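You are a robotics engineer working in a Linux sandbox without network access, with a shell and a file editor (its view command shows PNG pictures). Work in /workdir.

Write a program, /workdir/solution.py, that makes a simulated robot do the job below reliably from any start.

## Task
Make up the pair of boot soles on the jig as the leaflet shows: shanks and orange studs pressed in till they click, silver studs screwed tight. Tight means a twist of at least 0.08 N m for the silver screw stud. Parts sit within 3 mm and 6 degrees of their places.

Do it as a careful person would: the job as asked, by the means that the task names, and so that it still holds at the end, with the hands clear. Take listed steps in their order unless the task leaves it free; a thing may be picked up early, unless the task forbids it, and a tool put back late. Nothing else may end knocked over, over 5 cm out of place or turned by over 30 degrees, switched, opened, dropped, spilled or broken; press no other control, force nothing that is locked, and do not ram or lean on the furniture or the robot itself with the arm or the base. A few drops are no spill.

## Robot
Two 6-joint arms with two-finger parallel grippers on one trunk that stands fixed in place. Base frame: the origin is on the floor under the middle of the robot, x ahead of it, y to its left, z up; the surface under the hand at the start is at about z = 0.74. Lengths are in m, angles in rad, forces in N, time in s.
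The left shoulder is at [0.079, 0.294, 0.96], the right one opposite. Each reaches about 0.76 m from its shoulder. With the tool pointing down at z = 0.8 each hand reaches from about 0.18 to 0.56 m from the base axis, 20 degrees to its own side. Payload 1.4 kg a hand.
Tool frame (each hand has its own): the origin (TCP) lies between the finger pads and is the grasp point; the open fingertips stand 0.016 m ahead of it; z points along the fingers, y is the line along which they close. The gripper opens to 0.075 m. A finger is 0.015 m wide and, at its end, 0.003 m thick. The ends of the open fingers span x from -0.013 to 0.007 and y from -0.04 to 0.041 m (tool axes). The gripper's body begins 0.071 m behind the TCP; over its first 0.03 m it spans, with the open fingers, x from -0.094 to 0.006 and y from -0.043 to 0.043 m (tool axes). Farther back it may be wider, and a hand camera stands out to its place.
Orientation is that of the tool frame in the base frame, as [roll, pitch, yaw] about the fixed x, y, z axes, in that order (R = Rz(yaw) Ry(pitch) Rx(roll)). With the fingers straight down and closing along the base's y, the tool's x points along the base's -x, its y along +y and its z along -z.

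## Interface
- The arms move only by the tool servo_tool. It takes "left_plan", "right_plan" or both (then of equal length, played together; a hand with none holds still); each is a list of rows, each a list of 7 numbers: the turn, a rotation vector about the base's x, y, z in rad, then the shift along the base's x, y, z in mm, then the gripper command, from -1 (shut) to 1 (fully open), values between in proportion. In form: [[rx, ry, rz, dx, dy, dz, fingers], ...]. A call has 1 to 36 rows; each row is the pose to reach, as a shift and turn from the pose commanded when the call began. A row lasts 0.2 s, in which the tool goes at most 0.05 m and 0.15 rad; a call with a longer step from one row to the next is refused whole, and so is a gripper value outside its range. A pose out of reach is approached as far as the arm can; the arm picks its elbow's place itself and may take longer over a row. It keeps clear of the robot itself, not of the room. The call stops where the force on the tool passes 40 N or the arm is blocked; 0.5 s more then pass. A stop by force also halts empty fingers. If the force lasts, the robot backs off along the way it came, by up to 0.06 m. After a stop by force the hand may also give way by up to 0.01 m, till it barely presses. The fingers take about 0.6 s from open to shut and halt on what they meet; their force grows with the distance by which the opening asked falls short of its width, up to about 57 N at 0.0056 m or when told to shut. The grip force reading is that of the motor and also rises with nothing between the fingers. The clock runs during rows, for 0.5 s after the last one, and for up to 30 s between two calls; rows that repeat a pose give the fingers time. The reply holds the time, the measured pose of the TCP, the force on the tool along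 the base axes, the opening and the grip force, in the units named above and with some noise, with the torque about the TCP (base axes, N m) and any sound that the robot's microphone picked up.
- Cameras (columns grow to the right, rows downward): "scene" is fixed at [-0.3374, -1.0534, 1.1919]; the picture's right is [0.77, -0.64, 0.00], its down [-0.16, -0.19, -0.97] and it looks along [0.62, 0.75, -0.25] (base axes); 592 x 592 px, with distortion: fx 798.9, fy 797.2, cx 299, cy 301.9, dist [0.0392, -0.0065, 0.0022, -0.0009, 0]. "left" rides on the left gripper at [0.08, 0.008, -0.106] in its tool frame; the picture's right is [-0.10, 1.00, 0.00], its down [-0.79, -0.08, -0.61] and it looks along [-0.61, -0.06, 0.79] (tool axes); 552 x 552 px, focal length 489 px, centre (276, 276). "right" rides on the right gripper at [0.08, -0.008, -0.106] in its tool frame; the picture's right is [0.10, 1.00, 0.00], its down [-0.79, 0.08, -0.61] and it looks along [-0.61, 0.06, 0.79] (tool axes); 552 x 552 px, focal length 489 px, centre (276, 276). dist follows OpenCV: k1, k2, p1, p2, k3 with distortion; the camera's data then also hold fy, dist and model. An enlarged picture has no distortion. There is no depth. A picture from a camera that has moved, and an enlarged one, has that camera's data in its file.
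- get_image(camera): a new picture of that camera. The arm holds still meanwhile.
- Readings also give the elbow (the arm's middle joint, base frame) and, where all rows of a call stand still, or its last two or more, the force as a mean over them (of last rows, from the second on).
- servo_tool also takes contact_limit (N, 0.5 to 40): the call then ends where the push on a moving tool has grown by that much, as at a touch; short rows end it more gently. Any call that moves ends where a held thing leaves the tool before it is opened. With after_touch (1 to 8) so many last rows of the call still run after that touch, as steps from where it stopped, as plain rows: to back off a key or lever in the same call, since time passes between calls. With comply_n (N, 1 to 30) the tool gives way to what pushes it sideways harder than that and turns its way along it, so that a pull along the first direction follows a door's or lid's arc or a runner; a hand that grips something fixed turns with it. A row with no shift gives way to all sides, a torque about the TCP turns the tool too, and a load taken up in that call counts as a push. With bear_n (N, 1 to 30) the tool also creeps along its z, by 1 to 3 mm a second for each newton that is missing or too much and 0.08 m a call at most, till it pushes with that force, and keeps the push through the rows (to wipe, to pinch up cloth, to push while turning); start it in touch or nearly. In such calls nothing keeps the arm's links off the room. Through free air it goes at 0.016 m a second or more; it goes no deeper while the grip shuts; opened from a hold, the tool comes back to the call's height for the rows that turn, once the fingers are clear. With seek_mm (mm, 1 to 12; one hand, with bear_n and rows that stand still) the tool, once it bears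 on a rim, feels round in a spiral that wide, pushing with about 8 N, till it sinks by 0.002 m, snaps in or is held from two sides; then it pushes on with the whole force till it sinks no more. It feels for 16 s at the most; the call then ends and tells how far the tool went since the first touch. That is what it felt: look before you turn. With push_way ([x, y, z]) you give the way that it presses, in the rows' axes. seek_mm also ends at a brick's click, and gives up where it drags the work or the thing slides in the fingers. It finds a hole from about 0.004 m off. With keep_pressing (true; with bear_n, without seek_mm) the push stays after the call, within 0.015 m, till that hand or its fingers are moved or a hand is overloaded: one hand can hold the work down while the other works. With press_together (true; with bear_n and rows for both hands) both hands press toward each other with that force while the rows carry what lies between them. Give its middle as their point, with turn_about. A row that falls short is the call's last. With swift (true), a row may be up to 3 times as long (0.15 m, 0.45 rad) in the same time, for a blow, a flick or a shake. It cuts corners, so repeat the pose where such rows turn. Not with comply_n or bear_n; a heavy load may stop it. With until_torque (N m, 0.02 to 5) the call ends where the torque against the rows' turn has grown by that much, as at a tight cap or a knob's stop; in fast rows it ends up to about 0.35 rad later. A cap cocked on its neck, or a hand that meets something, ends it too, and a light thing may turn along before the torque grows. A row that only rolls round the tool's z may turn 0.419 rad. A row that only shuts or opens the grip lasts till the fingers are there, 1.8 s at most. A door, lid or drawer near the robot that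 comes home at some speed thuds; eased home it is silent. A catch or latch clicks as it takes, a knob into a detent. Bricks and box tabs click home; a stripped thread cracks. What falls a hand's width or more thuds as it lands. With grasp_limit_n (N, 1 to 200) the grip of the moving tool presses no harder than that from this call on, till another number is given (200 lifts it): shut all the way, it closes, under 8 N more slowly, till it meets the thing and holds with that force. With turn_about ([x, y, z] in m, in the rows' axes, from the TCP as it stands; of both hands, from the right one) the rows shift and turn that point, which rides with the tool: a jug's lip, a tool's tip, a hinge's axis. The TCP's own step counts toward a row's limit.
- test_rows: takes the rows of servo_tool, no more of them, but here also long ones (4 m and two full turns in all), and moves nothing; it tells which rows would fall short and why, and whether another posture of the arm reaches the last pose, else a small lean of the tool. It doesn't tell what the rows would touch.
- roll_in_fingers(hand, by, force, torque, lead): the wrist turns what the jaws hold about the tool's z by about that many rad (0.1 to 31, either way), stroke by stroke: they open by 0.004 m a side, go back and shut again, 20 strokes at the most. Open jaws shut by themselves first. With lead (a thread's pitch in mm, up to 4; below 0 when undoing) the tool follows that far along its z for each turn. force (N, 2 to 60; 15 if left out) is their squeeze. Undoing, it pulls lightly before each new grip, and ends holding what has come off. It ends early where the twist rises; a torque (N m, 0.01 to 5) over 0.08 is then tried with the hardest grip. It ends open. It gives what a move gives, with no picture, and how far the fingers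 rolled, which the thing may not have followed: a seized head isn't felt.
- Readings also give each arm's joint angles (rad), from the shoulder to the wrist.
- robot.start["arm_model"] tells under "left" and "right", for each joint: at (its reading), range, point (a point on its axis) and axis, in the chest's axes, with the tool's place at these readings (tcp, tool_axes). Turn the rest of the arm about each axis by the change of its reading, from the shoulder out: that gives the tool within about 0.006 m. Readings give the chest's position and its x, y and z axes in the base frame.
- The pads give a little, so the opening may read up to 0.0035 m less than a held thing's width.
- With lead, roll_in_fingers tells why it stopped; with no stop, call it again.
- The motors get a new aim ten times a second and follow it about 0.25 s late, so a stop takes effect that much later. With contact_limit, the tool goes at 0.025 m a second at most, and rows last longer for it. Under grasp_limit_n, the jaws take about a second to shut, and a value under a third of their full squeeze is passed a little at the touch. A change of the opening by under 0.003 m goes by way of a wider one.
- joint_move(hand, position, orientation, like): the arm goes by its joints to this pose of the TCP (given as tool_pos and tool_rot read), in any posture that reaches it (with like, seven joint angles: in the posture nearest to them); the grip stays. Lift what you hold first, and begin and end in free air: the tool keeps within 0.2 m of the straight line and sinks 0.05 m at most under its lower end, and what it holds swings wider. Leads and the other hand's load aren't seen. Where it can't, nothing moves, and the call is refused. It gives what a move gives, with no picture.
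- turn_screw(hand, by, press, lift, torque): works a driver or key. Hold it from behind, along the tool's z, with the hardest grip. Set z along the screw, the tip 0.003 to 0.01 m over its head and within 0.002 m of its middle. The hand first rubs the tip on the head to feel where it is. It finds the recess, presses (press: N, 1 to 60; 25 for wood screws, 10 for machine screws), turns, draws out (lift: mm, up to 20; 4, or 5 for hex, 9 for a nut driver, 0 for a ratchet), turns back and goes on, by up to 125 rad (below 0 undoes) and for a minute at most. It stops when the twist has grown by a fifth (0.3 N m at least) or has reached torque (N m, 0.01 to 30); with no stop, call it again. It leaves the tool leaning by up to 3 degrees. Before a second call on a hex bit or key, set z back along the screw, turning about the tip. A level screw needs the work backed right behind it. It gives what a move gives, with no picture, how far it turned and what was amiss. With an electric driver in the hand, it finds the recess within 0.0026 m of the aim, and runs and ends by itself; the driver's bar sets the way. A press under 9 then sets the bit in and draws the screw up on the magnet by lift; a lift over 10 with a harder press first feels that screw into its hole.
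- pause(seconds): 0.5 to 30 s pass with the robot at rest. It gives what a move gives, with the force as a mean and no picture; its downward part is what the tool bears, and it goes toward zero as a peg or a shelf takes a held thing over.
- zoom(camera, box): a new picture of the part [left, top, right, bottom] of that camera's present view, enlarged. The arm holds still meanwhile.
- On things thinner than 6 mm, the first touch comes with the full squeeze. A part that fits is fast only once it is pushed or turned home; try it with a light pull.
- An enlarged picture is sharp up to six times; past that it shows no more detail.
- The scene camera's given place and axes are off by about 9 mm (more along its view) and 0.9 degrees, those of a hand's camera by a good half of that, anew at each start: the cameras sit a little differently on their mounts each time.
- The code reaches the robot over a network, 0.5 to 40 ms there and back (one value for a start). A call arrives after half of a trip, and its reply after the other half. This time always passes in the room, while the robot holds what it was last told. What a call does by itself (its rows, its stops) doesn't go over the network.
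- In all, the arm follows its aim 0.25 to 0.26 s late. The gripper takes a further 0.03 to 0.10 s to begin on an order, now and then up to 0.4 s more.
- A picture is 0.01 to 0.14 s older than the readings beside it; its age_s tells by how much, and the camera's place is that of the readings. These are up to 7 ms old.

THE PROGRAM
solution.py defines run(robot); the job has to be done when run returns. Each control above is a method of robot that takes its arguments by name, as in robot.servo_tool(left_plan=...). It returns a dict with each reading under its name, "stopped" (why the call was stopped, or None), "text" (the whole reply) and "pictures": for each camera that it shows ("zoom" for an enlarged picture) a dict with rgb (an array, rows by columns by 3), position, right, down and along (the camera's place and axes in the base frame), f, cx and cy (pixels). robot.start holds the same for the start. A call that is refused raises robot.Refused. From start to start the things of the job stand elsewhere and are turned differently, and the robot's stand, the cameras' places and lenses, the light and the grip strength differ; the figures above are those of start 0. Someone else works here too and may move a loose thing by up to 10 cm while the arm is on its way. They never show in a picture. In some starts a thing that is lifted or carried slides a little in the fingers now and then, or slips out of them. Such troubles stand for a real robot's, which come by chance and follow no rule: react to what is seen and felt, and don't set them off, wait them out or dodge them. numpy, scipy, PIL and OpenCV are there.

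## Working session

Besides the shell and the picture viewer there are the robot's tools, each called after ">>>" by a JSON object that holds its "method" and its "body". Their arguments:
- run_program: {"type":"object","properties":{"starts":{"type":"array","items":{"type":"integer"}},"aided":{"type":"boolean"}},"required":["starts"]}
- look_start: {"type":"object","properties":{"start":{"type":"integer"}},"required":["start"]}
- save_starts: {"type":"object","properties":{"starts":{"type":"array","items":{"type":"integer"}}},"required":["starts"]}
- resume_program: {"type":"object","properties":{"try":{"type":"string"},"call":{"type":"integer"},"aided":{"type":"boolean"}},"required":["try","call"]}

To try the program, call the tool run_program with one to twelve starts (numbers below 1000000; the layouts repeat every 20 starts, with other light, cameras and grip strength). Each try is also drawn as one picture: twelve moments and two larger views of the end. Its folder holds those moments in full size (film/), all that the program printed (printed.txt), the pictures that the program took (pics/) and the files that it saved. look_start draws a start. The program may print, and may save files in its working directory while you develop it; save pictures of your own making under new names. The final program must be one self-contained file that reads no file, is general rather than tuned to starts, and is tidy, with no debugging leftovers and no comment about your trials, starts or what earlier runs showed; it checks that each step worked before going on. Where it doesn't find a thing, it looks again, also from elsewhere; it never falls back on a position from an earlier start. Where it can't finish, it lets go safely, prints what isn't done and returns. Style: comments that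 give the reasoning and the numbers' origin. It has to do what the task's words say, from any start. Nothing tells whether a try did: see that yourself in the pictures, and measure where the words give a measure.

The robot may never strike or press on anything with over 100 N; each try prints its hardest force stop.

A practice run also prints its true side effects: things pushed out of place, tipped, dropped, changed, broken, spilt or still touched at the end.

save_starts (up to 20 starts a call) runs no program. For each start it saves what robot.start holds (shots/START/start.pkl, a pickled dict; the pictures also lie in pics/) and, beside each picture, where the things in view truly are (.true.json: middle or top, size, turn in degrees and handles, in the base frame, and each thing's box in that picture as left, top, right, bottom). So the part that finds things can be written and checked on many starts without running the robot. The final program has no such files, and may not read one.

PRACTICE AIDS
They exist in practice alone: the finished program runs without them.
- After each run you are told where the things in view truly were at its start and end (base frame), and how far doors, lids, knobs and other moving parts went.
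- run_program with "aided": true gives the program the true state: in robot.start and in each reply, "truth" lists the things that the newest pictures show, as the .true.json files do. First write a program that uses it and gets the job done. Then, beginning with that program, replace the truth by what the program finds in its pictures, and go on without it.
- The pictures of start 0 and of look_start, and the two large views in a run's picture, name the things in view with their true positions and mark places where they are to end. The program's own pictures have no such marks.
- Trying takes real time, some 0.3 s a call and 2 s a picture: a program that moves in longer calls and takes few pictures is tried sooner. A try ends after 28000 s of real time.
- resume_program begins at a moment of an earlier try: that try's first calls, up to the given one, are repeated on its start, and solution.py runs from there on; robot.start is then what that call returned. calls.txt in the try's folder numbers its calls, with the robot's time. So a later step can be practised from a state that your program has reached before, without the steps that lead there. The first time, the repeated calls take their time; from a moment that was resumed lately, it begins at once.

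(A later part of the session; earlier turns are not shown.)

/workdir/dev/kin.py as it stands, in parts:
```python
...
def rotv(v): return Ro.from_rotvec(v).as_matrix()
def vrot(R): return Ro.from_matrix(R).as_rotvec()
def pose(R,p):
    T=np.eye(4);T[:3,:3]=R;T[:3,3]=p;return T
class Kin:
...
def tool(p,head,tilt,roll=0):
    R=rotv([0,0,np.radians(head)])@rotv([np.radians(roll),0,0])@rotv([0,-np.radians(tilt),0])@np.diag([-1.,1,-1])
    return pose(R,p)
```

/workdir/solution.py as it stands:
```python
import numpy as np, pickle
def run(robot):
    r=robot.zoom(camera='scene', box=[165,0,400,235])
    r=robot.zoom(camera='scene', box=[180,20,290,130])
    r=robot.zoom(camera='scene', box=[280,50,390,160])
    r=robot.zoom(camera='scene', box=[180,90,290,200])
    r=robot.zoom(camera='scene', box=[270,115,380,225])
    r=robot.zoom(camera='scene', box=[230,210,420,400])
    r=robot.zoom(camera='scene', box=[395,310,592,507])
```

```bash
cd /workdir/dev; cat > base0.py <<'EOF'
import pickle, time
np.set_printoptions(precision=4,suppress=True,linewidth=200)
LOG=[]
def rd(r,h): return pose(Ro.from_euler('xyz',r[h+'_tool_rot']).as_matrix(),r[h+'_tool_pos'])
class Arm:
    def __init__(s,robot,h):
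        s.robot=robot;s.h=h;s.r=robot.start;s.cmd=rd(s.r,h);s.g=1;s.kin=Kin(robot.start['arm_model'][h])
    @property
    def T(s): return rd(s.r,s.h)
    def go(s,T,g=None,speed=0.03,hold=0,**kw):
        if g is not None: s.g=g
        w=vrot(T[:3,:3]@s.cmd[:3,:3].T);d=T[:3,3]-s.cmd[:3,3]
        n=int(max(1,np.ceil(max(np.linalg.norm(d)/speed,np.linalg.norm(w)/0.13))))
        rows=[[*(w*i/n),*(d*1000*i/n),s.g] for i in range(1,n+1)]
        rows+=[rows[-1]]*hold
        s.r=s.robot.servo_tool(**{s.h+'_plan':[[float(x) for x in r] for r in rows]},**kw)
        s.cmd=T.copy()
        if s.r['stopped']: print('STOP',s.r['stopped'])
        return s.r
    def err(s,T): return np.r_[(s.T[:3,3]-T[:3,3])*1000,np.degrees(vrot(s.T[:3,:3]@T[:3,:3].T))]
    def pic(s,tag,box=None):
        r=s.robot.get_image(camera=s.h) if box is None else s.robot.zoom(camera=s.h,box=box)
        s.r=r
        p=r['pictures'][s.h if box is None else 'zoom']
        LOG.append(dict(tag=tag,h=s.h,pic=p,r={k:v for k,v in r.items() if k not in('pictures','text')},cmd=s.cmd.copy()))
        return p
def save(): pickle.dump(LOG,open('log.pkl','wb'))
EOF
cat > e1.py <<'EOF'
def run(robot):
    t0=time.time()
    A={h:Arm(robot,h) for h in('left','right')}
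    A['left'].go(tool([0.33,0.33,0.98],0,0))
    print(A['left'].r['text'], A['left'].r['pictures'].keys())
    for h,sg in (('right',-1),('left',1)):
        a=A[h]
        for g in (1,0.5,0,-0.5,-1):
            a.go(a.cmd,g,hold=3);a.pic(f'g{g}');print(g,a.r[h+'_grip_width'],a.r[h+'_gripper_force'])
        a.g=1
        yb=0.3 if sg>0 else -0.37
        views=[([0.42,sg*0.03,0.92],0,0),([0.42,sg*0.06,0.86],-sg*20,0),([0.47,sg*0.06,0.84],0,10),([0.52,sg*0.05,0.84],-sg*25,20),([0.58,sg*0.05,0.82],-sg*25,35),([0.5,sg*0.05,0.84],-sg*80,20),([0.46,sg*0.05,0.86],sg*50,10),
               ([0.44,yb+sg*0.06,0.92],0,0),([0.47,yb+sg*0.06,0.84],0,0),([0.52,yb+sg*0.06,0.82],0,10),([0.52,yb+sg*0.06,0.85],-sg*70,10),([0.52,yb+sg*0.06,0.85],sg*70,10),([0.47,yb-sg*0.06,0.85],0,0),([0.56,yb-sg*0.06,0.83],0,25)]
        for i,(p,hd,t) in enumerate(views):
            T=tool(p,hd,t)
            a.go(T,hold=1);print(h,i,'t',a.r['time_s'],a.err(T),a.r[h+'_ft_force'])
            if i in(2,4,8):
                for k in range(4):
                    e=a.err(T);C=pose(rotv(-np.radians(e[3:]))@a.cmd[:3,:3],a.cmd[:3,3]-e[:3]/1000)
                    a.go(C,hold=1);print('    ',a.err(T),a.r[h+'_ft_force'])
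            a.pic(f'v{i}')
        a.go(tool([0.33,sg*0.33,0.98],0,0))
    save();print(time.time()-t0)
EOF
cat kin.py base0.py e1.py > ../solution.py
```

```text
(no output)
```

>>> {"method": "run_program", "body": {"starts": [8], "aided": true}}

```text
start 8: the program crashed; ended at 3 s after 3 calls; force stops 0; side effects: none; picture: runs/005_start8/film.png
truly, at the start (base frame, m): left boot sole middle [0.556, 0.37, 0.757], turned -86.0 degrees; right boot sole middle [0.567, -0.428, 0.757], turned -88.0 degrees; yellow clamp bar middle [0.667, -0.31, 0.758], turned -90.0 degrees; black shank middle [0.61, 0.247, 0.754], turned 6.0 degrees; orange stud middle [0.519, 0.212, 0.756], turned -84.0 degrees; orange stud middle [0.513, 0.262, 0.756], turned -84.0 degrees; orange stud middle [0.563, 0.217, 0.756], turned -84.0 degrees; orange stud middle [0.558, 0.267, 0.756], turned -84.0 degrees; silver screw stud middle [0.474, 0.207, 0.757], turned -84.0 degrees; silver screw stud middle [0.468, 0.257, 0.757], turned -84.0 degrees; black shank middle [0.607, -0.3, 0.754], turned 0.0 degrees; orange stud middle [0.512, -0.275, 0.756], turned -90.0 degrees; orange stud middle [0.512, -0.325, 0.756], turned -90.0 degrees; orange stud middle [0.557, -0.275, 0.756], turned -90.0 degrees; orange stud middle [0.557, -0.325, 0.756], turned -90.0 degrees; silver screw stud middle [0.467, -0.275, 0.757], turned -90.0 degrees
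truly, at the end (base frame, m): left boot sole middle [0.556, 0.37, 0.757], turned -86.0 degrees; right boot sole middle [0.567, -0.428, 0.757], turned -88.0 degrees; yellow clamp bar middle [0.667, -0.31, 0.758], turned -90.0 degrees; black shank middle [0.61, 0.247, 0.754], turned 6.0 degrees; orange stud middle [0.519, 0.212, 0.756], turned -84.0 degrees; orange stud middle [0.513, 0.262, 0.756], turned -84.0 degrees; orange stud middle [0.563, 0.217, 0.756], turned -84.0 degrees; orange stud middle [0.558, 0.267, 0.756], turned -84.0 degrees; silver screw stud middle [0.474, 0.207, 0.757], turned -84.0 degrees; silver screw stud middle [0.468, 0.257, 0.757], turned -84.0 degrees; black shank middle [0.607, -0.3, 0.754], turned 0.0 degrees; orange stud middle [0.512, -0.275, 0.756], turned -90.0 degrees; orange stud middle [0.512, -0.325, 0.756], turned -90.0 degrees; orange stud middle [0.557, -0.275, 0.756], turned -90.0 degrees; orange stud middle [0.557, -0.325, 0.756], turned -90.0 degrees; silver screw stud middle [0.467, -0.275, 0.757], turned -90.0 degrees
time_s: 1.6
left_tool_pos: [0.3308, 0.3295, 0.9787]
left_tool_rot: [-3.14, -0.002, -3.138]
left_ft_force: [-2.4, -1.0, -2.7]
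left_ft_torque: [0.01, -0.07, 0.03]
left_grip_width: 0.0749
left_gripper_force: 0.1
left_joint angles: [-0.094, 0.168, 0.0, 1.648, 1.328, 1.569, -0.091]
left_elbow: [0.1252, 0.3067, 1.2203]
right_tool_pos: [0.3169, -0.1029, 0.9571]
right_tool_rot: [3.135, -0.002, -3.14]
right_ft_force: [-0.1, -0.9, 0.3]
right_ft_torque: [0.0, 0.0, -0.01]
right_grip_width: 0.0748
right_gripper_force: 0.1
right_joint angles: [0.578, 0.337, 0.0, 1.522, 1.281, 1.564, 0.574]
right_elbow: [0.1506, -0.2398, 1.2072]
left joints allow a turn about the tool's z of: [2.094, -2.269]
chest position: [0.0001, 0.0, 0.96]
chest axes: [[1.0, 0.0, 0.0], [0.0, 1.0, 0.0], [0.0, 0.0, 1.0]] dict_keys([])
Traceback (most recent call last):
  File "solution.py", line 70, in run
    a.go(a.cmd,g,hold=3);a.pic(f'g{g}');print(g,a.r[h+'_grip_width'],a.r[h+'_gripper_force'])
                                                ~~~^^^^^^^^^^^^^^^^^
KeyError: 'right_grip_width'
```

```bash
cd /workdir; ls runs runs/005*; cat runs/005*/printed.txt | head -100
```

```text
runs:
002_start0
003_start8
004_start8
005_start8

runs/005_start8:
calls.txt
film
film.png
pics
printed.txt
solution.py
time_s: 1.6
left_tool_pos: [0.3308, 0.3295, 0.9787]
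left_tool_rot: [-3.14, -0.002, -3.138]
left_ft_force: [-2.4, -1.0, -2.7]
left_ft_torque: [0.01, -0.07, 0.03]
left_grip_width: 0.0749
left_gripper_force: 0.1
left_joint angles: [-0.094, 0.168, 0.0, 1.648, 1.328, 1.569, -0.091]
left_elbow: [0.1252, 0.3067, 1.2203]
right_tool_pos: [0.3169, -0.1029, 0.9571]
right_tool_rot: [3.135, -0.002, -3.14]
right_ft_force: [-0.1, -0.9, 0.3]
right_ft_torque: [0.0, 0.0, -0.01]
right_grip_width: 0.0748
right_gripper_force: 0.1
right_joint angles: [0.578, 0.337, 0.0, 1.522, 1.281, 1.564, 0.574]
right_elbow: [0.1506, -0.2398, 1.2072]
left joints allow a turn about the tool's z of: [2.094, -2.269]
chest position: [0.0001, 0.0, 0.96]
chest axes: [[1.0, 0.0, 0.0], [0.0, 1.0, 0.0], [0.0, 0.0, 1.0]] dict_keys([])
Traceback (most recent call last):
  File "solution.py", line 70, in run
    a.go(a.cmd,g,hold=3);a.pic(f'g{g}');print(g,a.r[h+'_grip_width'],a.r[h+'_gripper_force'])
                                                ~~~^^^^^^^^^^^^^^^^^
KeyError: 'right_grip_width'
```

```bash
cd /workdir/dev; python3 - <<'EOF'
s=open('base0.py').read()
s=s.replace("        s.r=r\n","").replace("r={k:v for k,v in r.items() if k not in('pictures','text')}","r={k:v for k,v in s.r.items() if k not in('pictures','text')},extra={k:v for k,v in r.items() if k!='pictures'}")
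open('base0.py','w').write(s)
EOF
cat kin.py base0.py e1.py > ../solution.py
```

```text
(no output)
```

>>> {"method": "run_program", "body": {"starts": [8], "aided": true}}

```text
start 8: the program ran to its end; ended at 107 s after 103 calls; force stops 0; side effects: none; picture: runs/006_start8/film.png
truly, at the start (base frame, m): left boot sole middle [0.556, 0.37, 0.757], turned -86.0 degrees; right boot sole middle [0.567, -0.428, 0.757], turned -88.0 degrees; yellow clamp bar middle [0.667, -0.31, 0.758], turned -90.0 degrees; black shank middle [0.61, 0.247, 0.754], turned 6.0 degrees; orange stud middle [0.519, 0.212, 0.756], turned -84.0 degrees; orange stud middle [0.513, 0.262, 0.756], turned -84.0 degrees; orange stud middle [0.563, 0.217, 0.756], turned -84.0 degrees; orange stud middle [0.558, 0.267, 0.756], turned -84.0 degrees; silver screw stud middle [0.474, 0.207, 0.757], turned -84.0 degrees; silver screw stud middle [0.468, 0.257, 0.757], turned -84.0 degrees; black shank middle [0.607, -0.3, 0.754], turned 0.0 degrees; orange stud middle [0.512, -0.275, 0.756], turned -90.0 degrees; orange stud middle [0.512, -0.325, 0.756], turned -90.0 degrees; orange stud middle [0.557, -0.275, 0.756], turned -90.0 degrees; orange stud middle [0.557, -0.325, 0.756], turned -90.0 degrees; silver screw stud middle [0.467, -0.275, 0.757], turned -90.0 degrees
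truly, at the end (base frame, m): left boot sole middle [0.556, 0.37, 0.757], turned -86.0 degrees; right boot sole middle [0.567, -0.428, 0.757], turned -88.0 degrees; yellow clamp bar middle [0.667, -0.31, 0.758], turned -90.0 degrees; black shank middle [0.61, 0.247, 0.754], turned 6.0 degrees; orange stud middle [0.519, 0.212, 0.756], turned -84.0 degrees; orange stud middle [0.513, 0.262, 0.756], turned -84.0 degrees; orange stud middle [0.563, 0.217, 0.756], turned -84.0 degrees; orange stud middle [0.558, 0.267, 0.756], turned -84.0 degrees; silver screw stud middle [0.474, 0.207, 0.757], turned -84.0 degrees; silver screw stud middle [0.468, 0.257, 0.757], turned -84.0 degrees; black shank middle [0.607, -0.3, 0.754], turned 0.0 degrees; orange stud middle [0.512, -0.275, 0.756], turned -90.0 degrees; orange stud middle [0.512, -0.325, 0.756], turned -90.0 degrees; orange stud middle [0.557, -0.275, 0.756], turned -90.0 degrees; orange stud middle [0.557, -0.325, 0.756], turned -90.0 degrees; silver screw stud middle [0.467, -0.275, 0.757], turned -90.0 degrees
1     2.9    -0.4843 -0.1995  0.1195] [-5.3, 1.5, 0.8]
right 10 t 42.4 [-0.5    -0.7    -3.1    -0.0809  0.3662 -0.3539] [7.1, -2.5, -0.4]
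right 11 t 47.0 [ 0.      1.6    -2.3     0.2859  0.141   0.4605] [4.3, -1.2, -0.1]
right 12 t 49.7 [ 0.8    -1.9    -2.8    -0.0906  0.1151 -0.6068] [1.9, -0.1, -0.1]
right 13 t 51.2 [ 1.     -1.5    -0.1     0.0314  0.1908 -0.3634] [1.1, -0.8, -0.4]
1 0.0749 0.1
0.5 0.0557 0.1
0 0.0382 0.0
-0.5 0.0191 0.0
-1 0.0 43.2
left 0 t 64.1 [-1.6    -3.      2.4    -1.0078 -0.23    0.0892] [-2.9, 2.6, -0.3]
left 1 t 65.4 [-2.3    -2.6    -1.8     0.0511  0.4081  0.0847] [1.1, -1.7, 1.2]
left 2 t 66.8 [-1.1    -1.      1.8    -0.3156  0.0308 -0.1468] [-0.8, 1.2, 0.4]
     [-0.3    -0.2     0.6    -0.3156  0.0308 -0.1468] [2.6, -2.4, 0.6]
     [ 0.4     0.8    -0.1     0.0899 -0.084   0.1072] [-2.5, 0.4, -0.3]
     [ 1.1     0.7    -0.4    -0.0335  0.0305  0.0854] [-6.7, 3.9, -0.5]
     [ 0.5    -0.9     0.      0.0899  0.0305 -0.0181] [0.5, -1.1, -0.4]
left 3 t 72.2 [-1.1     0.8     2.4     0.03    0.1166  0.0917] [-5.2, 3.0, -0.3]
left 4 t 73.5 [-1.1    -0.8     4.6    -0.0986 -0.2786  0.2338] [0.5, -0.1, 0.7]
     [-1.2     0.1     0.3     0.0163 -0.1424  0.2667] [-1.4, 0.1, 0.4]
     [ 0.6     0.7    -3.      0.296   0.2321 -0.2984] [-1.4, 0.6, -0.1]
     [ 0.5     0.3    -2.8    -0.1199  0.364  -0.37  ] [0.2, -0.4, 0.8]
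     [-0.3    -0.3    -3.4     0.0014  0.1804  0.0474] [2.8, -1.1, -0.4]
left 5 t 79.5 [ 1.8    -0.3     1.9    -0.0752 -0.2098  0.2809] [-1.9, 0.8, 0.6]
left 6 t 83.8 [ 0.9    -0.2     1.1    -0.3732  0.0488 -0.1539] [-0.9, 1.3, 0.4]
left 7 t 86.8 [ 0.5     1.3     1.4     0.6088 -0.5709  0.3808] [-0.3, 0.3, -0.5]
left 8 t 88.1 [ 0.1     3.2     1.9     0.4926 -0.1132  0.3209] [-2.7, 0.3, -0.5]
     [ 0.7    -0.3     0.3    -0.0913  0.0002 -0.2058] [-1.7, 0.2, 0.5]
     [ 0.1    -0.8    -0.7    -0.0913  0.0001 -0.0913] [0.0, 0.1, 0.6]
     [-0.1    -0.7    -0.6    -0.0912  0.1147 -0.0912] [-0.9, -0.6, 0.5]
     [ 0.      0.     -0.4    -0.0913  0.     -0.0233] [-0.1, -0.3, -0.1]
left 9 t 92.9 [-0.6     2.      2.8     0.0898 -0.0268 -0.0754] [-1.9, -0.7, -1.1]
left 10 t 95.6 [ 0.      1.5    -2.2     0.0811  0.3661  0.2966] [2.1, 0.5, 0.1]
left 11 t 100.2 [ 0.8    -1.8    -2.9    -0.3676 -0.0805 -0.5587] [-1.7, -0.3, -0.2]
left 12 t 102.9 [ 0.5     1.8    -0.2     0.321  -0.1708  0.3782] [0.1, 0.0, -0.2]
left 13 t 104.4 [-0.9    -0.7    -1.     -0.2395  0.5918 -0.0187] [-0.1, -0.6, -0.5]
154.12629413604736
```

```bash
cd /workdir; ls runs/006*; tail -n +21 runs/006*/printed.txt | head -100
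```

```text
calls.txt
film
film.png
log.pkl
pics
printed.txt
solution.py
1 0.0748 0.0
0.5 0.0559 0.0
0 0.0381 0.0
-0.5 0.0187 0.1
-1 0.0 43.0
right 0 t 10.7 [ 2.     -0.2     2.4     0.608  -0.6292  0.2092] [1.7, 1.3, 1.5]
right 1 t 12.1 [-0.9     0.3    -1.2    -0.1297  0.2577 -0.0843] [1.8, 1.3, -0.1]
right 2 t 13.4 [-2.      1.4     0.7     0.2026  0.0312  0.4134] [-6.8, -3.6, -1.8]
     [ 0.7    -0.5     0.9     0.2028  0.0304 -0.0556] [-5.1, -1.7, -0.6]
     [-0.1     1.2    -0.3    -0.0897 -0.0842  0.1899] [-7.6, -4.2, -0.6]
     [ 0.7    -1.1    -0.8    -0.2028 -0.0839 -0.1271] [1.7, -0.1, 0.9]
     [ 0.2    -0.7    -0.8    -0.2027 -0.0266 -0.127 ] [-0.5, 0.1, -0.4]
right 3 t 18.6 [-1.4     0.      2.3    -0.2745 -0.1239 -0.0947] [-1.6, -0.7, -0.8]
right 4 t 19.9 [-0.2     0.3     4.9     0.2634 -0.3917 -0.2762] [0.8, 0.4, -0.3]
     [-0.5    -0.3    -1.9    -0.2712  0.1808  0.0691] [-0.1, -0.2, -0.2]
     [-0.3    -0.4    -0.9    -0.2712  0.1808  0.0691] [-1.9, -0.2, -0.1]
     [ 1.1     0.7    -1.1     0.1436 -0.1312  0.0674] [0.8, 1.0, 0.3]
     [-0.9    -0.6    -3.6    -0.0258  0.2323  0.0671] [1.7, 0.6, 0.0]
right 5 t 25.9 [-0.4    -1.      1.1    -0.0754 -0.0735 -0.528 ] [-2.0, -0.4, -0.7]
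right 6 t 30.2 [ 1.5    -0.2     2.4     0.4515 -0.4015  0.1091] [0.0, 0.8, 0.1]
right 7 t 33.6 [ 1.7    -0.1     0.8    -0.4368 -0.629  -0.3228] [-1.3, 0.6, -1.6]
right 8 t 34.9 [-1.7    -0.9     1.     -0.2059 -0.1144 -0.0915] [-1.5, 0.5, 1.2]
     [ 1.3    -1.1     0.     -0.0913  0.0001 -0.0913] [-1.7, 0.7, -1.0]
     [-1.9     0.     -2.9     0.0917  0.5729 -0.0917] [0.6, -0.8, 0.5]
     [-0.5     0.4    -1.3     0.2058  0.1148  0.091 ] [0.2, 0.0, -0.7]
     [-0.2     0.2    -1.4     0.0913  0.0001  0.0913] [1.2, -1.0, -0.5]
right 9 t 39.7 [-1.     -2.1     2.9    -0.4843 -0.1995  0.1195] [-5.3, 1.5, 0.8]
right 10 t 42.4 [-0.5    -0.7    -3.1    -0.0809  0.3662 -0.3539] [7.1, -2.5, -0.4]
right 11 t 47.0 [ 0.      1.6    -2.3     0.2859  0.141   0.4605] [4.3, -1.2, -0.1]
right 12 t 49.7 [ 0.8    -1.9    -2.8    -0.0906  0.1151 -0.6068] [1.9, -0.1, -0.1]
right 13 t 51.2 [ 1.     -1.5    -0.1     0.0314  0.1908 -0.3634] [1.1, -0.8, -0.4]
1 0.0749 0.1
0.5 0.0557 0.1
0 0.0382 0.0
-0.5 0.0191 0.0
-1 0.0 43.2
left 0 t 64.1 [-1.6    -3.      2.4    -1.0078 -0.23    0.0892] [-2.9, 2.6, -0.3]
left 1 t 65.4 [-2.3    -2.6    -1.8     0.0511  0.4081  0.0847] [1.1, -1.7, 1.2]
left 2 t 66.8 [-1.1    -1.      1.8    -0.3156  0.0308 -0.1468] [-0.8, 1.2, 0.4]
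     [-0.3    -0.2     0.6    -0.3156  0.0308 -0.1468] [2.6, -2.4, 0.6]
     [ 0.4     0.8    -0.1     0.0899 -0.084   0.1072] [-2.5, 0.4, -0.3]
     [ 1.1     0.7    -0.4    -0.0335  0.0305  0.0854] [-6.7, 3.9, -0.5]
     [ 0.5    -0.9     0.      0.0899  0.0305 -0.0181] [0.5, -1.1, -0.4]
left 3 t 72.2 [-1.1     0.8     2.4     0.03    0.1166  0.0917] [-5.2, 3.0, -0.3]
left 4 t 73.5 [-1.1    -0.8     4.6    -0.0986 -0.2786  0.2338] [0.5, -0.1, 0.7]
     [-1.2     0.1     0.3     0.0163 -0.1424  0.2667] [-1.4, 0.1, 0.4]
     [ 0.6     0.7    -3.      0.296   0.2321 -0.2984] [-1.4, 0.6, -0.1]
     [ 0.5     0.3    -2.8    -0.1199  0.364  -0.37  ] [0.2, -0.4, 0.8]
     [-0.3    -0.3    -3.4     0.0014  0.1804  0.0474] [2.8, -1.1, -0.4]
left 5 t 79.5 [ 1.8    -0.3     1.9    -0.0752 -0.2098  0.2809] [-1.9, 0.8, 0.6]
left 6 t 83.8 [ 0.9    -0.2     1.1    -0.3732  0.0488 -0.1539] [-0.9, 1.3, 0.4]
left 7 t 86.8 [ 0.5     1.3     1.4     0.6088 -0.5709  0.3808] [-0.3, 0.3, -0.5]
left 8 t 88.1 [ 0.1     3.2     1.9     0.4926 -0.1132  0.3209] [-2.7, 0.3, -0.5]
     [ 0.7    -0.3     0.3    -0.0913  0.0002 -0.2058] [-1.7, 0.2, 0.5]
     [ 0.1    -0.8    -0.7    -0.0913  0.0001 -0.0913] [0.0, 0.1, 0.6]
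     [-0.1    -0.7    -0.6    -0.0912  0.1147 -0.0912] [-0.9, -0.6, 0.5]
     [ 0.      0.     -0.4    -0.0913  0.     -0.0233] [-0.1, -0.3, -0.1]
left 9 t 92.9 [-0.6     2.      2.8     0.0898 -0.0268 -0.0754] [-1.9, -0.7, -1.1]
left 10 t 95.6 [ 0.      1.5    -2.2     0.0811  0.3661  0.2966] [2.1, 0.5, 0.1]
left 11 t 100.2 [ 0.8    -1.8    -2.9    -0.3676 -0.0805 -0.5587] [-1.7, -0.3, -0.2]
left 12 t 102.9 [ 0.5     1.8    -0.2     0.321  -0.1708  0.3782] [0.1, 0.0, -0.2]
left 13 t 104.4 [-0.9    -0.7    -1.     -0.2395  0.5918 -0.0187] [-0.1, -0.6, -0.5]
154.12629413604736
```

```bash
cd /workdir; python3 - <<'EOF'
import pickle
from PIL import Image, ImageDraw
L=pickle.load(open('runs/006_start8/log.pkl','rb'))
print(L[6]['extra'].keys(), L[6]['extra']['text'][:300])
W=400
im=Image.new('RGB',(5*W,4*W))
for i,e in enumerate(L[:19]):
    a=Image.fromarray(e['pic']['rgb']).resize((W,W));ImageDraw.Draw(a).text((3,3),f"{i} {e['tag']}",fill=(0,255,0));im.paste(a,((i%5)*W,(i//5)*W))
im.save('/tmp/v.png')
EOF
```

```text
dict_keys(['stopped', 'text', 'taken', 'truth']) taken
```

View /tmp/v.png

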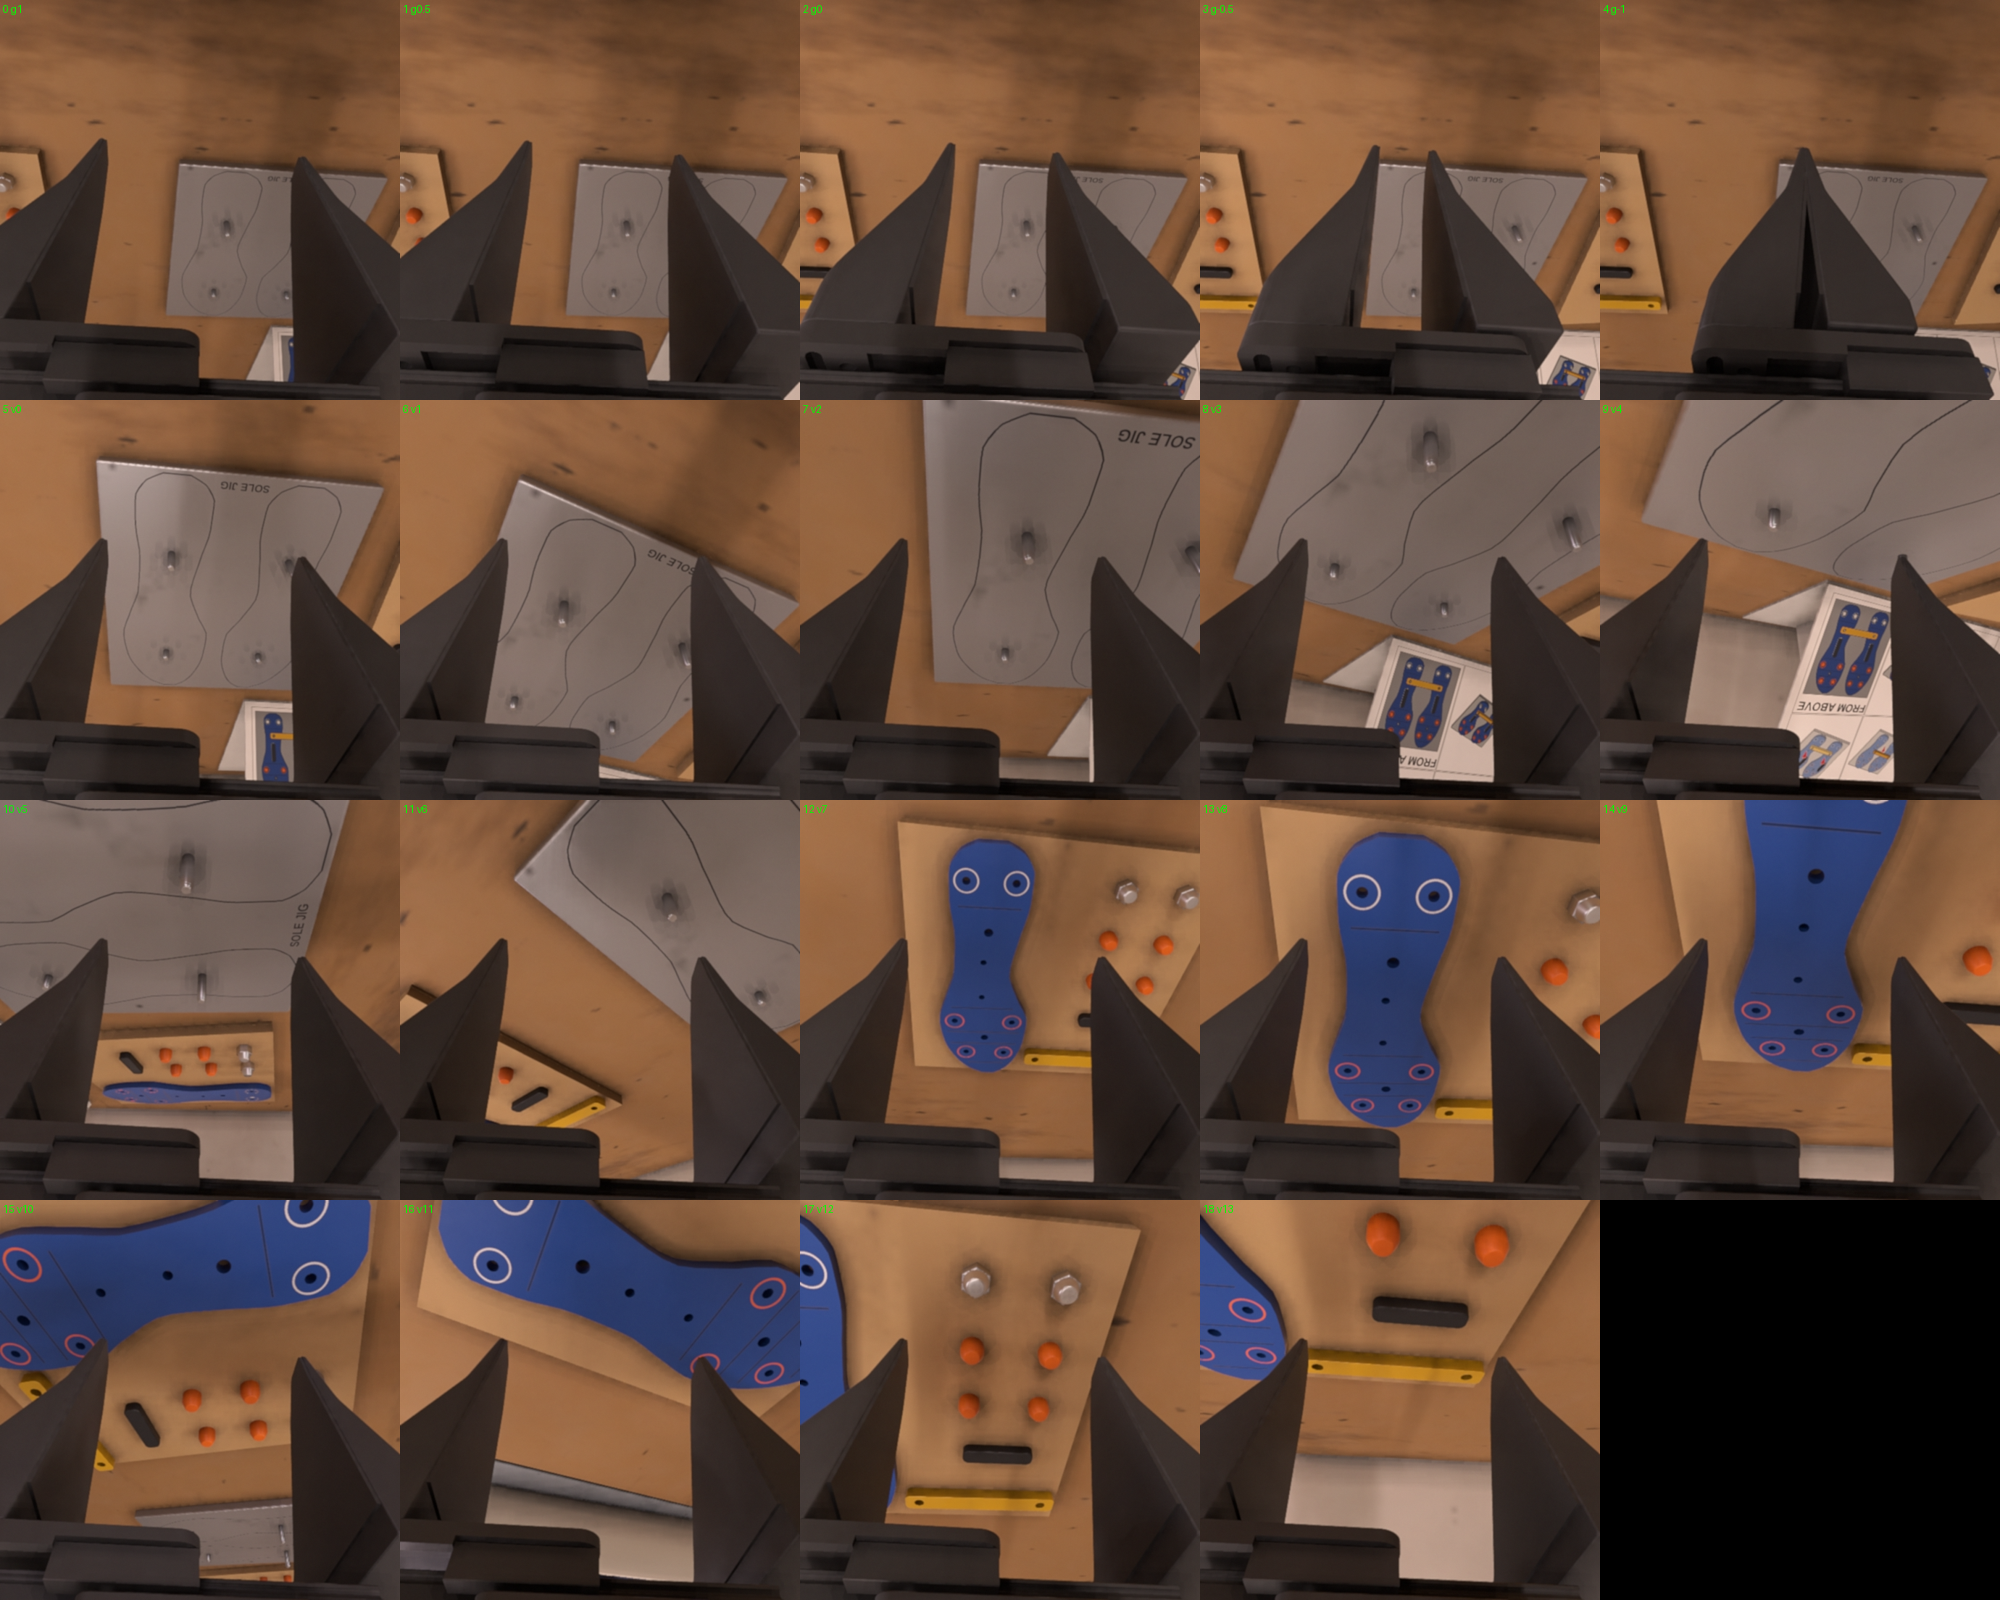

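```bash
cd /workdir/dev; cat > e2.py <<'EOF'
def run(robot):
    A={h:Arm(robot,h) for h in('left','right')}
    A['left'].go(tool([0.33,0.33,0.98],0,0))
    Q=[[0,0,276,276],[276,0,552,276],[138,138,414,414],[138,276,414,552]]
    for h,sg in (('right',-1),('left',1)):
        a=A[h]
        yb=0.3 if sg>0 else -0.37
        views=[([0.42,sg*0.03,0.92],0,0),([0.45,sg*0.06,0.87],0,-3),([0.5,sg*0.05,0.86],-sg*85,15),
               ([0.45,yb+sg*0.06,0.88],0,-5),([0.51,yb+sg*0.06,0.88],-sg*90,-10),([0.51,yb+sg*0.06,0.88],sg*90,-10),([0.47,yb-sg*0.06,0.85],0,0)]
        for i,(p,hd,t) in enumerate(views):
            T=tool(p,hd,t)
            a.go(T,hold=4)
            a.pic(f'v{i}')
            a.pic(f'v{i}a',[126,0,426,300]);a.pic(f'v{i}b',[126,200,426,500])
            if i in(2,4,5): a.pic(f'v{i}c',[0,0,300,300]);a.pic(f'v{i}d',[252,0,552,300])
        if sg<0:
            a.go(tool([0.50,-0.275,0.80],0,30),hold=4);a.pic('s');a.pic('s1',[176,100,376,300]);a.pic('s2',[176,250,376,450])
            a.go(tool([0.47,-0.275,0.80],0,45),hold=4);a.pic('s');a.pic('s1',[176,50,376,250]);a.pic('s2',[176,200,376,400])
            a.go(tool([0.47,-0.275,0.85],0,45))
            a.go(tool([0.50,-0.05,0.85],0,45))
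            a.go(tool([0.50,-0.05,0.80],0,45),hold=4);a.pic('s');a.pic('s1',[176,50,376,250]);a.pic('s2',[176,200,376,400])
            a.go(tool([0.50,-0.05,0.85],0,45))
        a.go(tool([0.33,sg*0.33,0.98],0,0))
    save()
EOF
cat kin.py base0.py e2.py > ../solution.py
```

```text
(no output)
```

>>> {"method": "run_program", "body": {"starts": [0], "aided": true}}

```text
start 0: the program ran to its end; ended at 62 s after 86 calls; force stops 0; side effects: none; picture: runs/007_start0/film.png
truly, at the start (base frame, m): left boot sole middle [0.575, 0.362, 0.757], turned -92.0 degrees; right boot sole middle [0.552, -0.437, 0.757], turned -84.0 degrees; yellow clamp bar middle [0.645, -0.313, 0.758], turned -86.0 degrees; black shank middle [0.616, 0.234, 0.754], turned 0.0 degrees; orange stud middle [0.521, 0.209, 0.756], turned -90.0 degrees; orange stud middle [0.52, 0.259, 0.756], turned -90.0 degrees; orange stud middle [0.566, 0.209, 0.756], turned -90.0 degrees; orange stud middle [0.565, 0.259, 0.756], turned -90.0 degrees; silver screw stud middle [0.476, 0.208, 0.757], turned -90.0 degrees; silver screw stud middle [0.475, 0.258, 0.757], turned -90.0 degrees; black shank middle [0.584, -0.306, 0.754], turned 4.0 degrees; orange stud middle [0.488, -0.288, 0.756], turned -86.0 degrees; orange stud middle [0.491, -0.337, 0.756], turned -86.0 degrees; orange stud middle [0.533, -0.285, 0.756], turned -86.0 degrees; orange stud middle [0.536, -0.335, 0.756], turned -86.0 degrees; silver screw stud middle [0.443, -0.29, 0.757], turned -86.0 degrees
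truly, at the end (base frame, m): left boot sole middle [0.575, 0.362, 0.757], turned -92.0 degrees; right boot sole middle [0.552, -0.437, 0.757], turned -84.0 degrees; yellow clamp bar middle [0.645, -0.313, 0.758], turned -86.0 degrees; black shank middle [0.616, 0.234, 0.754], turned 0.0 degrees; orange stud middle [0.521, 0.209, 0.756], turned -90.0 degrees; orange stud middle [0.52, 0.259, 0.756], turned -90.0 degrees; orange stud middle [0.566, 0.209, 0.756], turned -90.0 degrees; orange stud middle [0.565, 0.259, 0.756], turned -90.0 degrees; silver screw stud middle [0.476, 0.208, 0.757], turned -90.0 degrees; silver screw stud middle [0.475, 0.258, 0.757], turned -90.0 degrees; black shank middle [0.584, -0.306, 0.754], turned 4.0 degrees; orange stud middle [0.488, -0.288, 0.756], turned -86.0 degrees; orange stud middle [0.491, -0.337, 0.756], turned -86.0 degrees; orange stud middle [0.533, -0.285, 0.756], turned -86.0 degrees; orange stud middle [0.536, -0.335, 0.756], turned -86.0 degrees; silver screw stud middle [0.442, -0.29, 0.757], turned -87.0 degrees
```

```bash
cd /workdir; cat > show.py <<'EOF'
import pickle,sys,glob
from PIL import Image, ImageDraw
def show(ims,cols,W,out='/tmp/v.png'):
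    im=Image.new('RGB',(cols*W,((len(ims)+cols-1)//cols)*W))
    for i,(t,a) in enumerate(ims):
        a=Image.fromarray(a).resize((W,W),Image.LANCZOS);ImageDraw.Draw(a).text((3,3),t,fill=(0,255,0));im.paste(a,((i%cols)*W,(i//cols)*W))
    im.save(out)
if __name__=='__main__':
    L=pickle.load(open(glob.glob(f'runs/{sys.argv[1]}*/log.pkl')[0],'rb'))
    if len(sys.argv)==2: print([(i,e['tag']) for i,e in enumerate(L)])
    else: show([(f"{i} {L[int(i)]['tag']}",L[int(i)]['pic']['rgb']) for i in sys.argv[4:]],int(sys.argv[2]),int(sys.argv[3]))
EOF
python3 show.py 007; python3 show.py 007 3 500 4 5 12 28 29 31 32 34 35
```

```text
[(0, 'v0'), (1, 'v0a'), (2, 'v0b'), (3, 'v1'), (4, 'v1a'), (5, 'v1b'), (6, 'v2'), (7, 'v2a'), (8, 'v2b'), (9, 'v2c'), (10, 'v2d'), (11, 'v3'), (12, 'v3a'), (13, 'v3b'), (14, 'v4'), (15, 'v4a'), (16, 'v4b'), (17, 'v4c'), (18, 'v4d'), (19, 'v5'), (20, 'v5a'), (21, 'v5b'), (22, 'v5c'), (23, 'v5d'), (24, 'v6'), (25, 'v6a'), (26, 'v6b'), (27, 's'), (28, 's1'), (29, 's2'), (30, 's'), (31, 's1'), (32, 's2'), (33, 's'), (34, 's1'), (35, 's2'), (36, 'v0'), (37, 'v0a'), (38, 'v0b'), (39, 'v1'), (40, 'v1a'), (41, 'v1b'), (42, 'v2'), (43, 'v2a'), (44, 'v2b'), (45, 'v2c'), (46, 'v2d'), (47, 'v3'), (48, 'v3a'), (49, 'v3b'), (50, 'v4'), (51, 'v4a'), (52, 'v4b'), (53, 'v4c'), (54, 'v4d'), (55, 'v5'), (56, 'v5a'), (57, 'v5b'), (58, 'v5c'), (59, 'v5d'), (60, 'v6'), (61, 'v6a'), (62, 'v6b')]
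```

View /tmp/v.png

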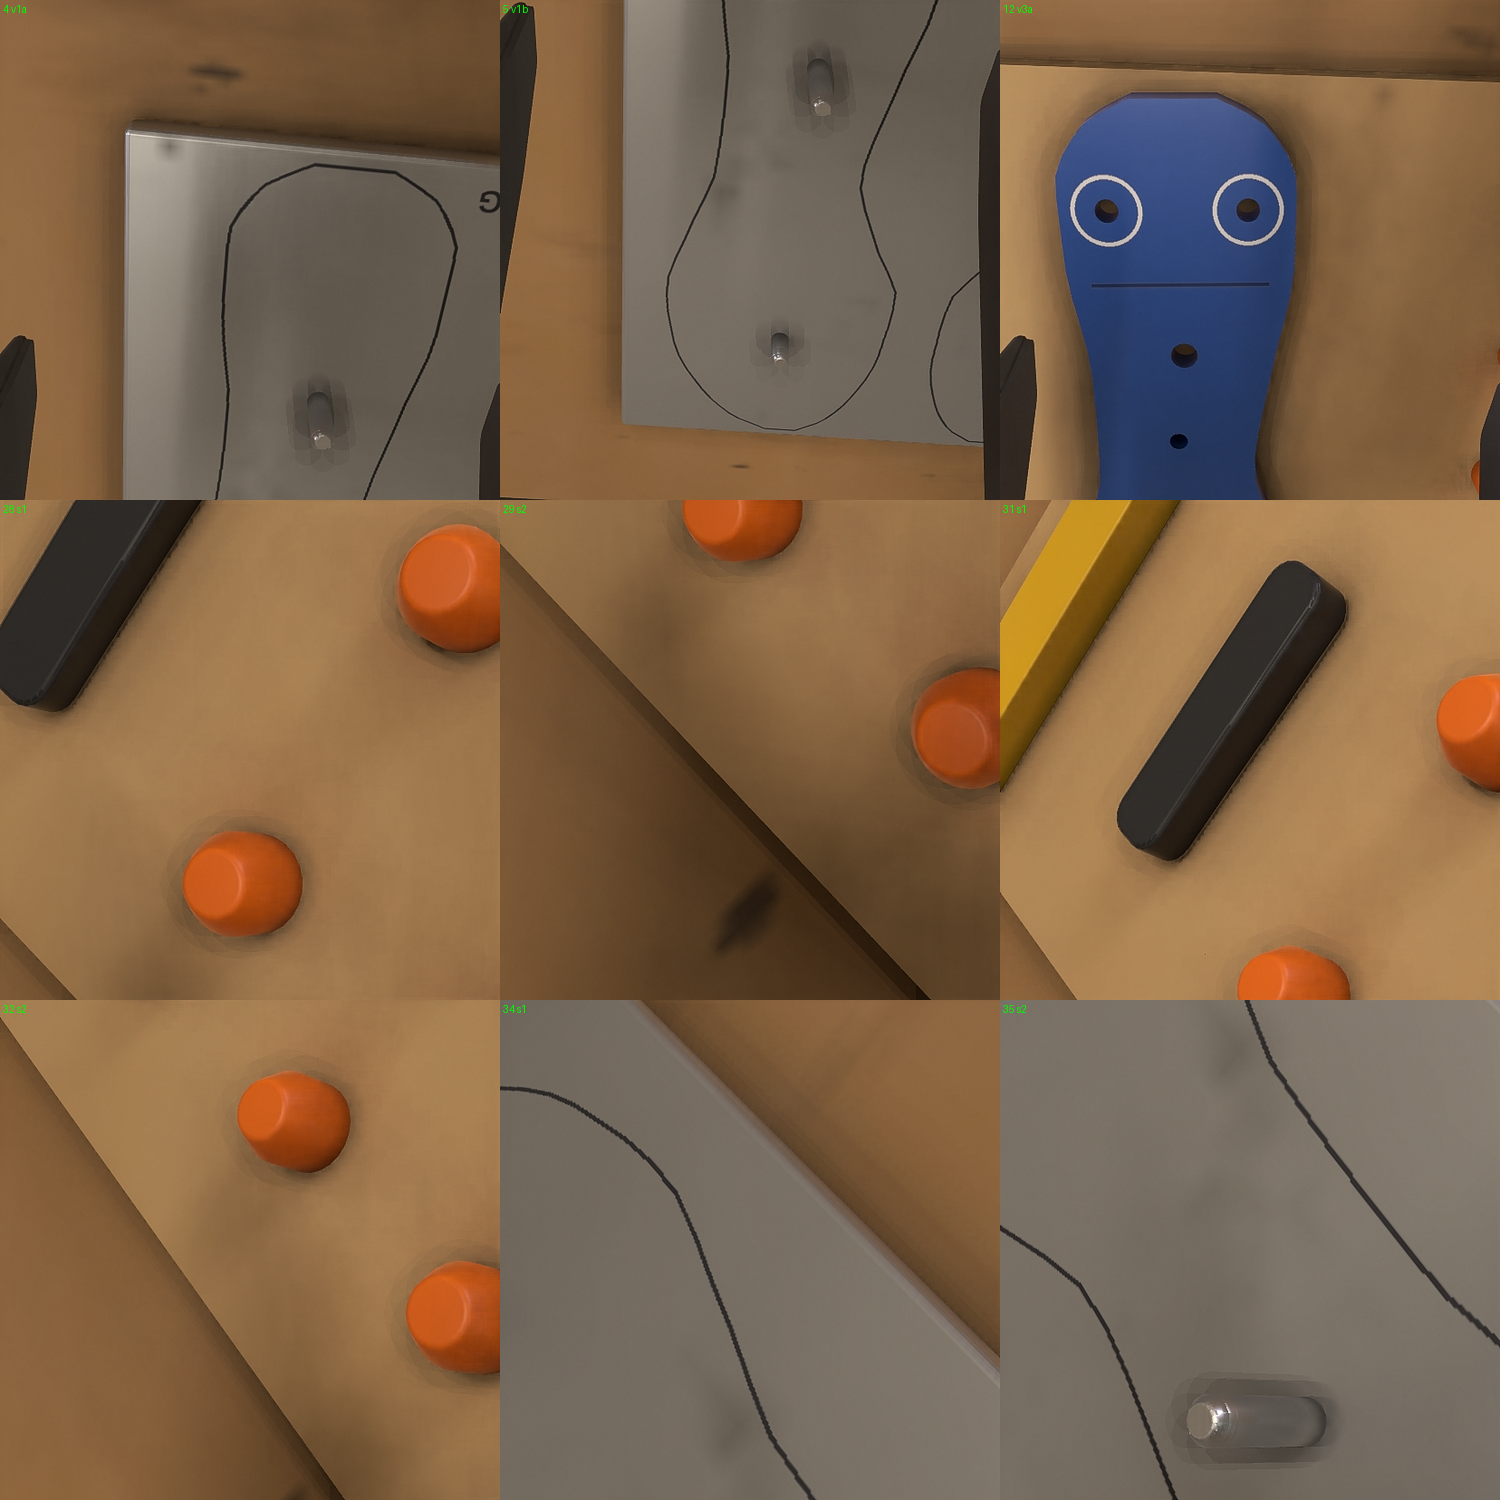

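```bash
cd /workdir; cat runs/007*/printed.txt | head; cd dev; python3 - <<'EOF'
import pickle
exec(open('kin.py').read());exec(open('base0.py').read())
L=pickle.load(open('../runs/007_start0/log.pkl','rb'))
for i,e in enumerate(L):
    if len(e['tag'])<=2 and e['tag'][-1] not in '12' or e['tag'] in('v1','v2'):
        T=rd(e['r'],e['h']);C=e['cmd']
        print(i,e['tag'],(T[:3,3]-C[:3,3])*1000,np.degrees(vrot(T[:3,:3]@C[:3,:3].T)),e['r'][e['h']+'_joint angles'],[k for k in e['r'] if not k.startswith(('left_','right_','chest'))])
EOF
sed -n 20,30p ../runs/007*/calls.txt
```

```text
0 v0 [ 1.8 -0.1  1. ] [ 0.8943 -0.514   0.2099] [0.585, 0.962, 0.0, 0.648, 1.517, 1.564, 0.581] ['stopped', 'time_s', "right joints allow a turn about the tool's z of", 'truth']
3 v1 [ 0.8 -0.1  2.5] [-0.378  -0.421  -0.1875] [0.499, 1.112, 0.0, 0.565, 1.506, 1.555, 0.501] ['stopped', 'time_s', "right joints allow a turn about the tool's z of", 'truth']
6 v2 [-1.7 -0.2 -4. ] [-0.4647  0.464  -0.1148] [0.518, 1.007, 0.0, 0.803, 1.19, 1.36, -0.949] ['stopped', 'time_s', "right joints allow a turn about the tool's z of", 'truth']
11 v3 [ 1.5  0.5 -0.5] [ 0.2646 -0.7019  0.3564] [-0.283, 0.859, 0.0, 1.019, 1.337, 1.588, -0.29] ['stopped', 'time_s', "right joints allow a turn about the tool's z of", 'truth']
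14 v4 [-1.8  0.5 -4.1] [ 0.0898  0.4845 -0.5552] [-0.127, 0.773, 0.0, 1.208, 1.148, 1.744, -1.689] ['stopped', 'time_s', "right joints allow a turn about the tool's z of", 'truth']
19 v5 [1.3 0.6 0.6] [ -1.4462   0.2387 140.6989] [-0.145, 1.093, 0.0, 0.604, 1.518, 1.726, -1.023] ['stopped', 'time_s', 'right hand out of reach, approached as far as the arm can', "right joints allow a turn about the tool's z of", 'truth']
24 v6 [  5.6 -24.6   3.2] [-19.8148   2.6964 119.9286] [0.086, 0.408, 0.0, 1.937, 0.578, 1.761, -2.047] ['stopped', 'time_s', 'right hand out of reach, approached as far as the arm can', "right joints allow a turn about the tool's z of", 'truth']
27 s [  8.6 -23.8   8.3] [-77.9707   1.9106  94.1688] [0.201, 0.562, 0.0, 2.332, -0.487, 1.874, -1.991] ['stopped', 'time_s', "right joints allow a turn about the tool's z of", 'truth']
30 s [ 15.4 -23.2  17.6] [-100.5239    0.4369   68.4661] [0.234, 0.705, 0.0, 2.564, -1.166, 1.939, -2.012] ['stopped', 'time_s', "right joints allow a turn about the tool's z of", 'truth']
33 s [  7.3 -23.2   7.1] [-99.4106   2.1623  71.4173] [0.77, 0.873, 0.0, 1.901, -0.391, 2.349, -1.609] ['stopped', 'time_s', "right joints allow a turn about the tool's z of", 'truth']
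36 v0 [2.2 0.8 2.1] [-0.7787 -0.5158  0.0198] [0.583, 0.967, 0.0, 0.634, 1.527, 1.562, 0.583] ['stopped', 'time_s', "left joints allow a turn about the tool's z of", 'truth']
39 v1 [0.  1.1 0.2] [ 0.3201 -0.0773  0.1893] [0.496, 1.108, 0.0, 0.581, 1.499, 1.552, 0.499] ['stopped', 'time_s', "left joints allow a turn about the tool's z of", 'truth']
42 v2 [-2.   0.7 -5.3] [0.4584 0.5203 0.3867] [0.517, 1.007, 0.0, 0.806, 1.187, 1.36, -0.944] ['stopped', 'time_s', "left joints allow a turn about the tool's z of", 'truth']
47 v3 [ 1.6 -0.2  0.8] [-0.0243 -0.5882 -0.2039] [-0.133, 0.789, 0.0, 1.136, 1.292, 1.581, -0.136] ['stopped', 'time_s', "left joints allow a turn about the tool's z of", 'truth']
50 v4 [-0.6 -0.5 -3.4] [-0.3765  0.5967  0.5162] [0.026, 0.773, 0.0, 1.206, 1.18, 1.738, -1.536] ['stopped', 'time_s', "left joints allow a turn about the tool's z of", 'truth']
55 v5 [-0.5 -0.3  1.1] [   1.526    -0.3833 -136.6632] [-0.014, 1.073, 0.0, 0.634, 1.532, 1.702, -0.82] ['stopped', 'time_s', 'left hand out of reach, approached as far as the arm can', "left joints allow a turn about the tool's z of", 'truth']
60 v6 [-4.5 -0.6 -3.8] [  23.1398   -0.2628 -133.2307] [0.325, 0.387, 0.0, 2.018, 0.492, 1.777, -2.049] ['stopped', 'time_s', "left joints allow a turn about the tool's z of", 'truth']
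20 18.2 s servo_tool
21 18.2 s get_image
22 18.2 s zoom
23 18.3 s zoom
24 18.4 s zoom
25 18.4 s zoom
26 20.1 s servo_tool
27 20.2 s get_image
28 20.2 s zoom
29 20.3 s zoom
30 20.3 s zoom
```

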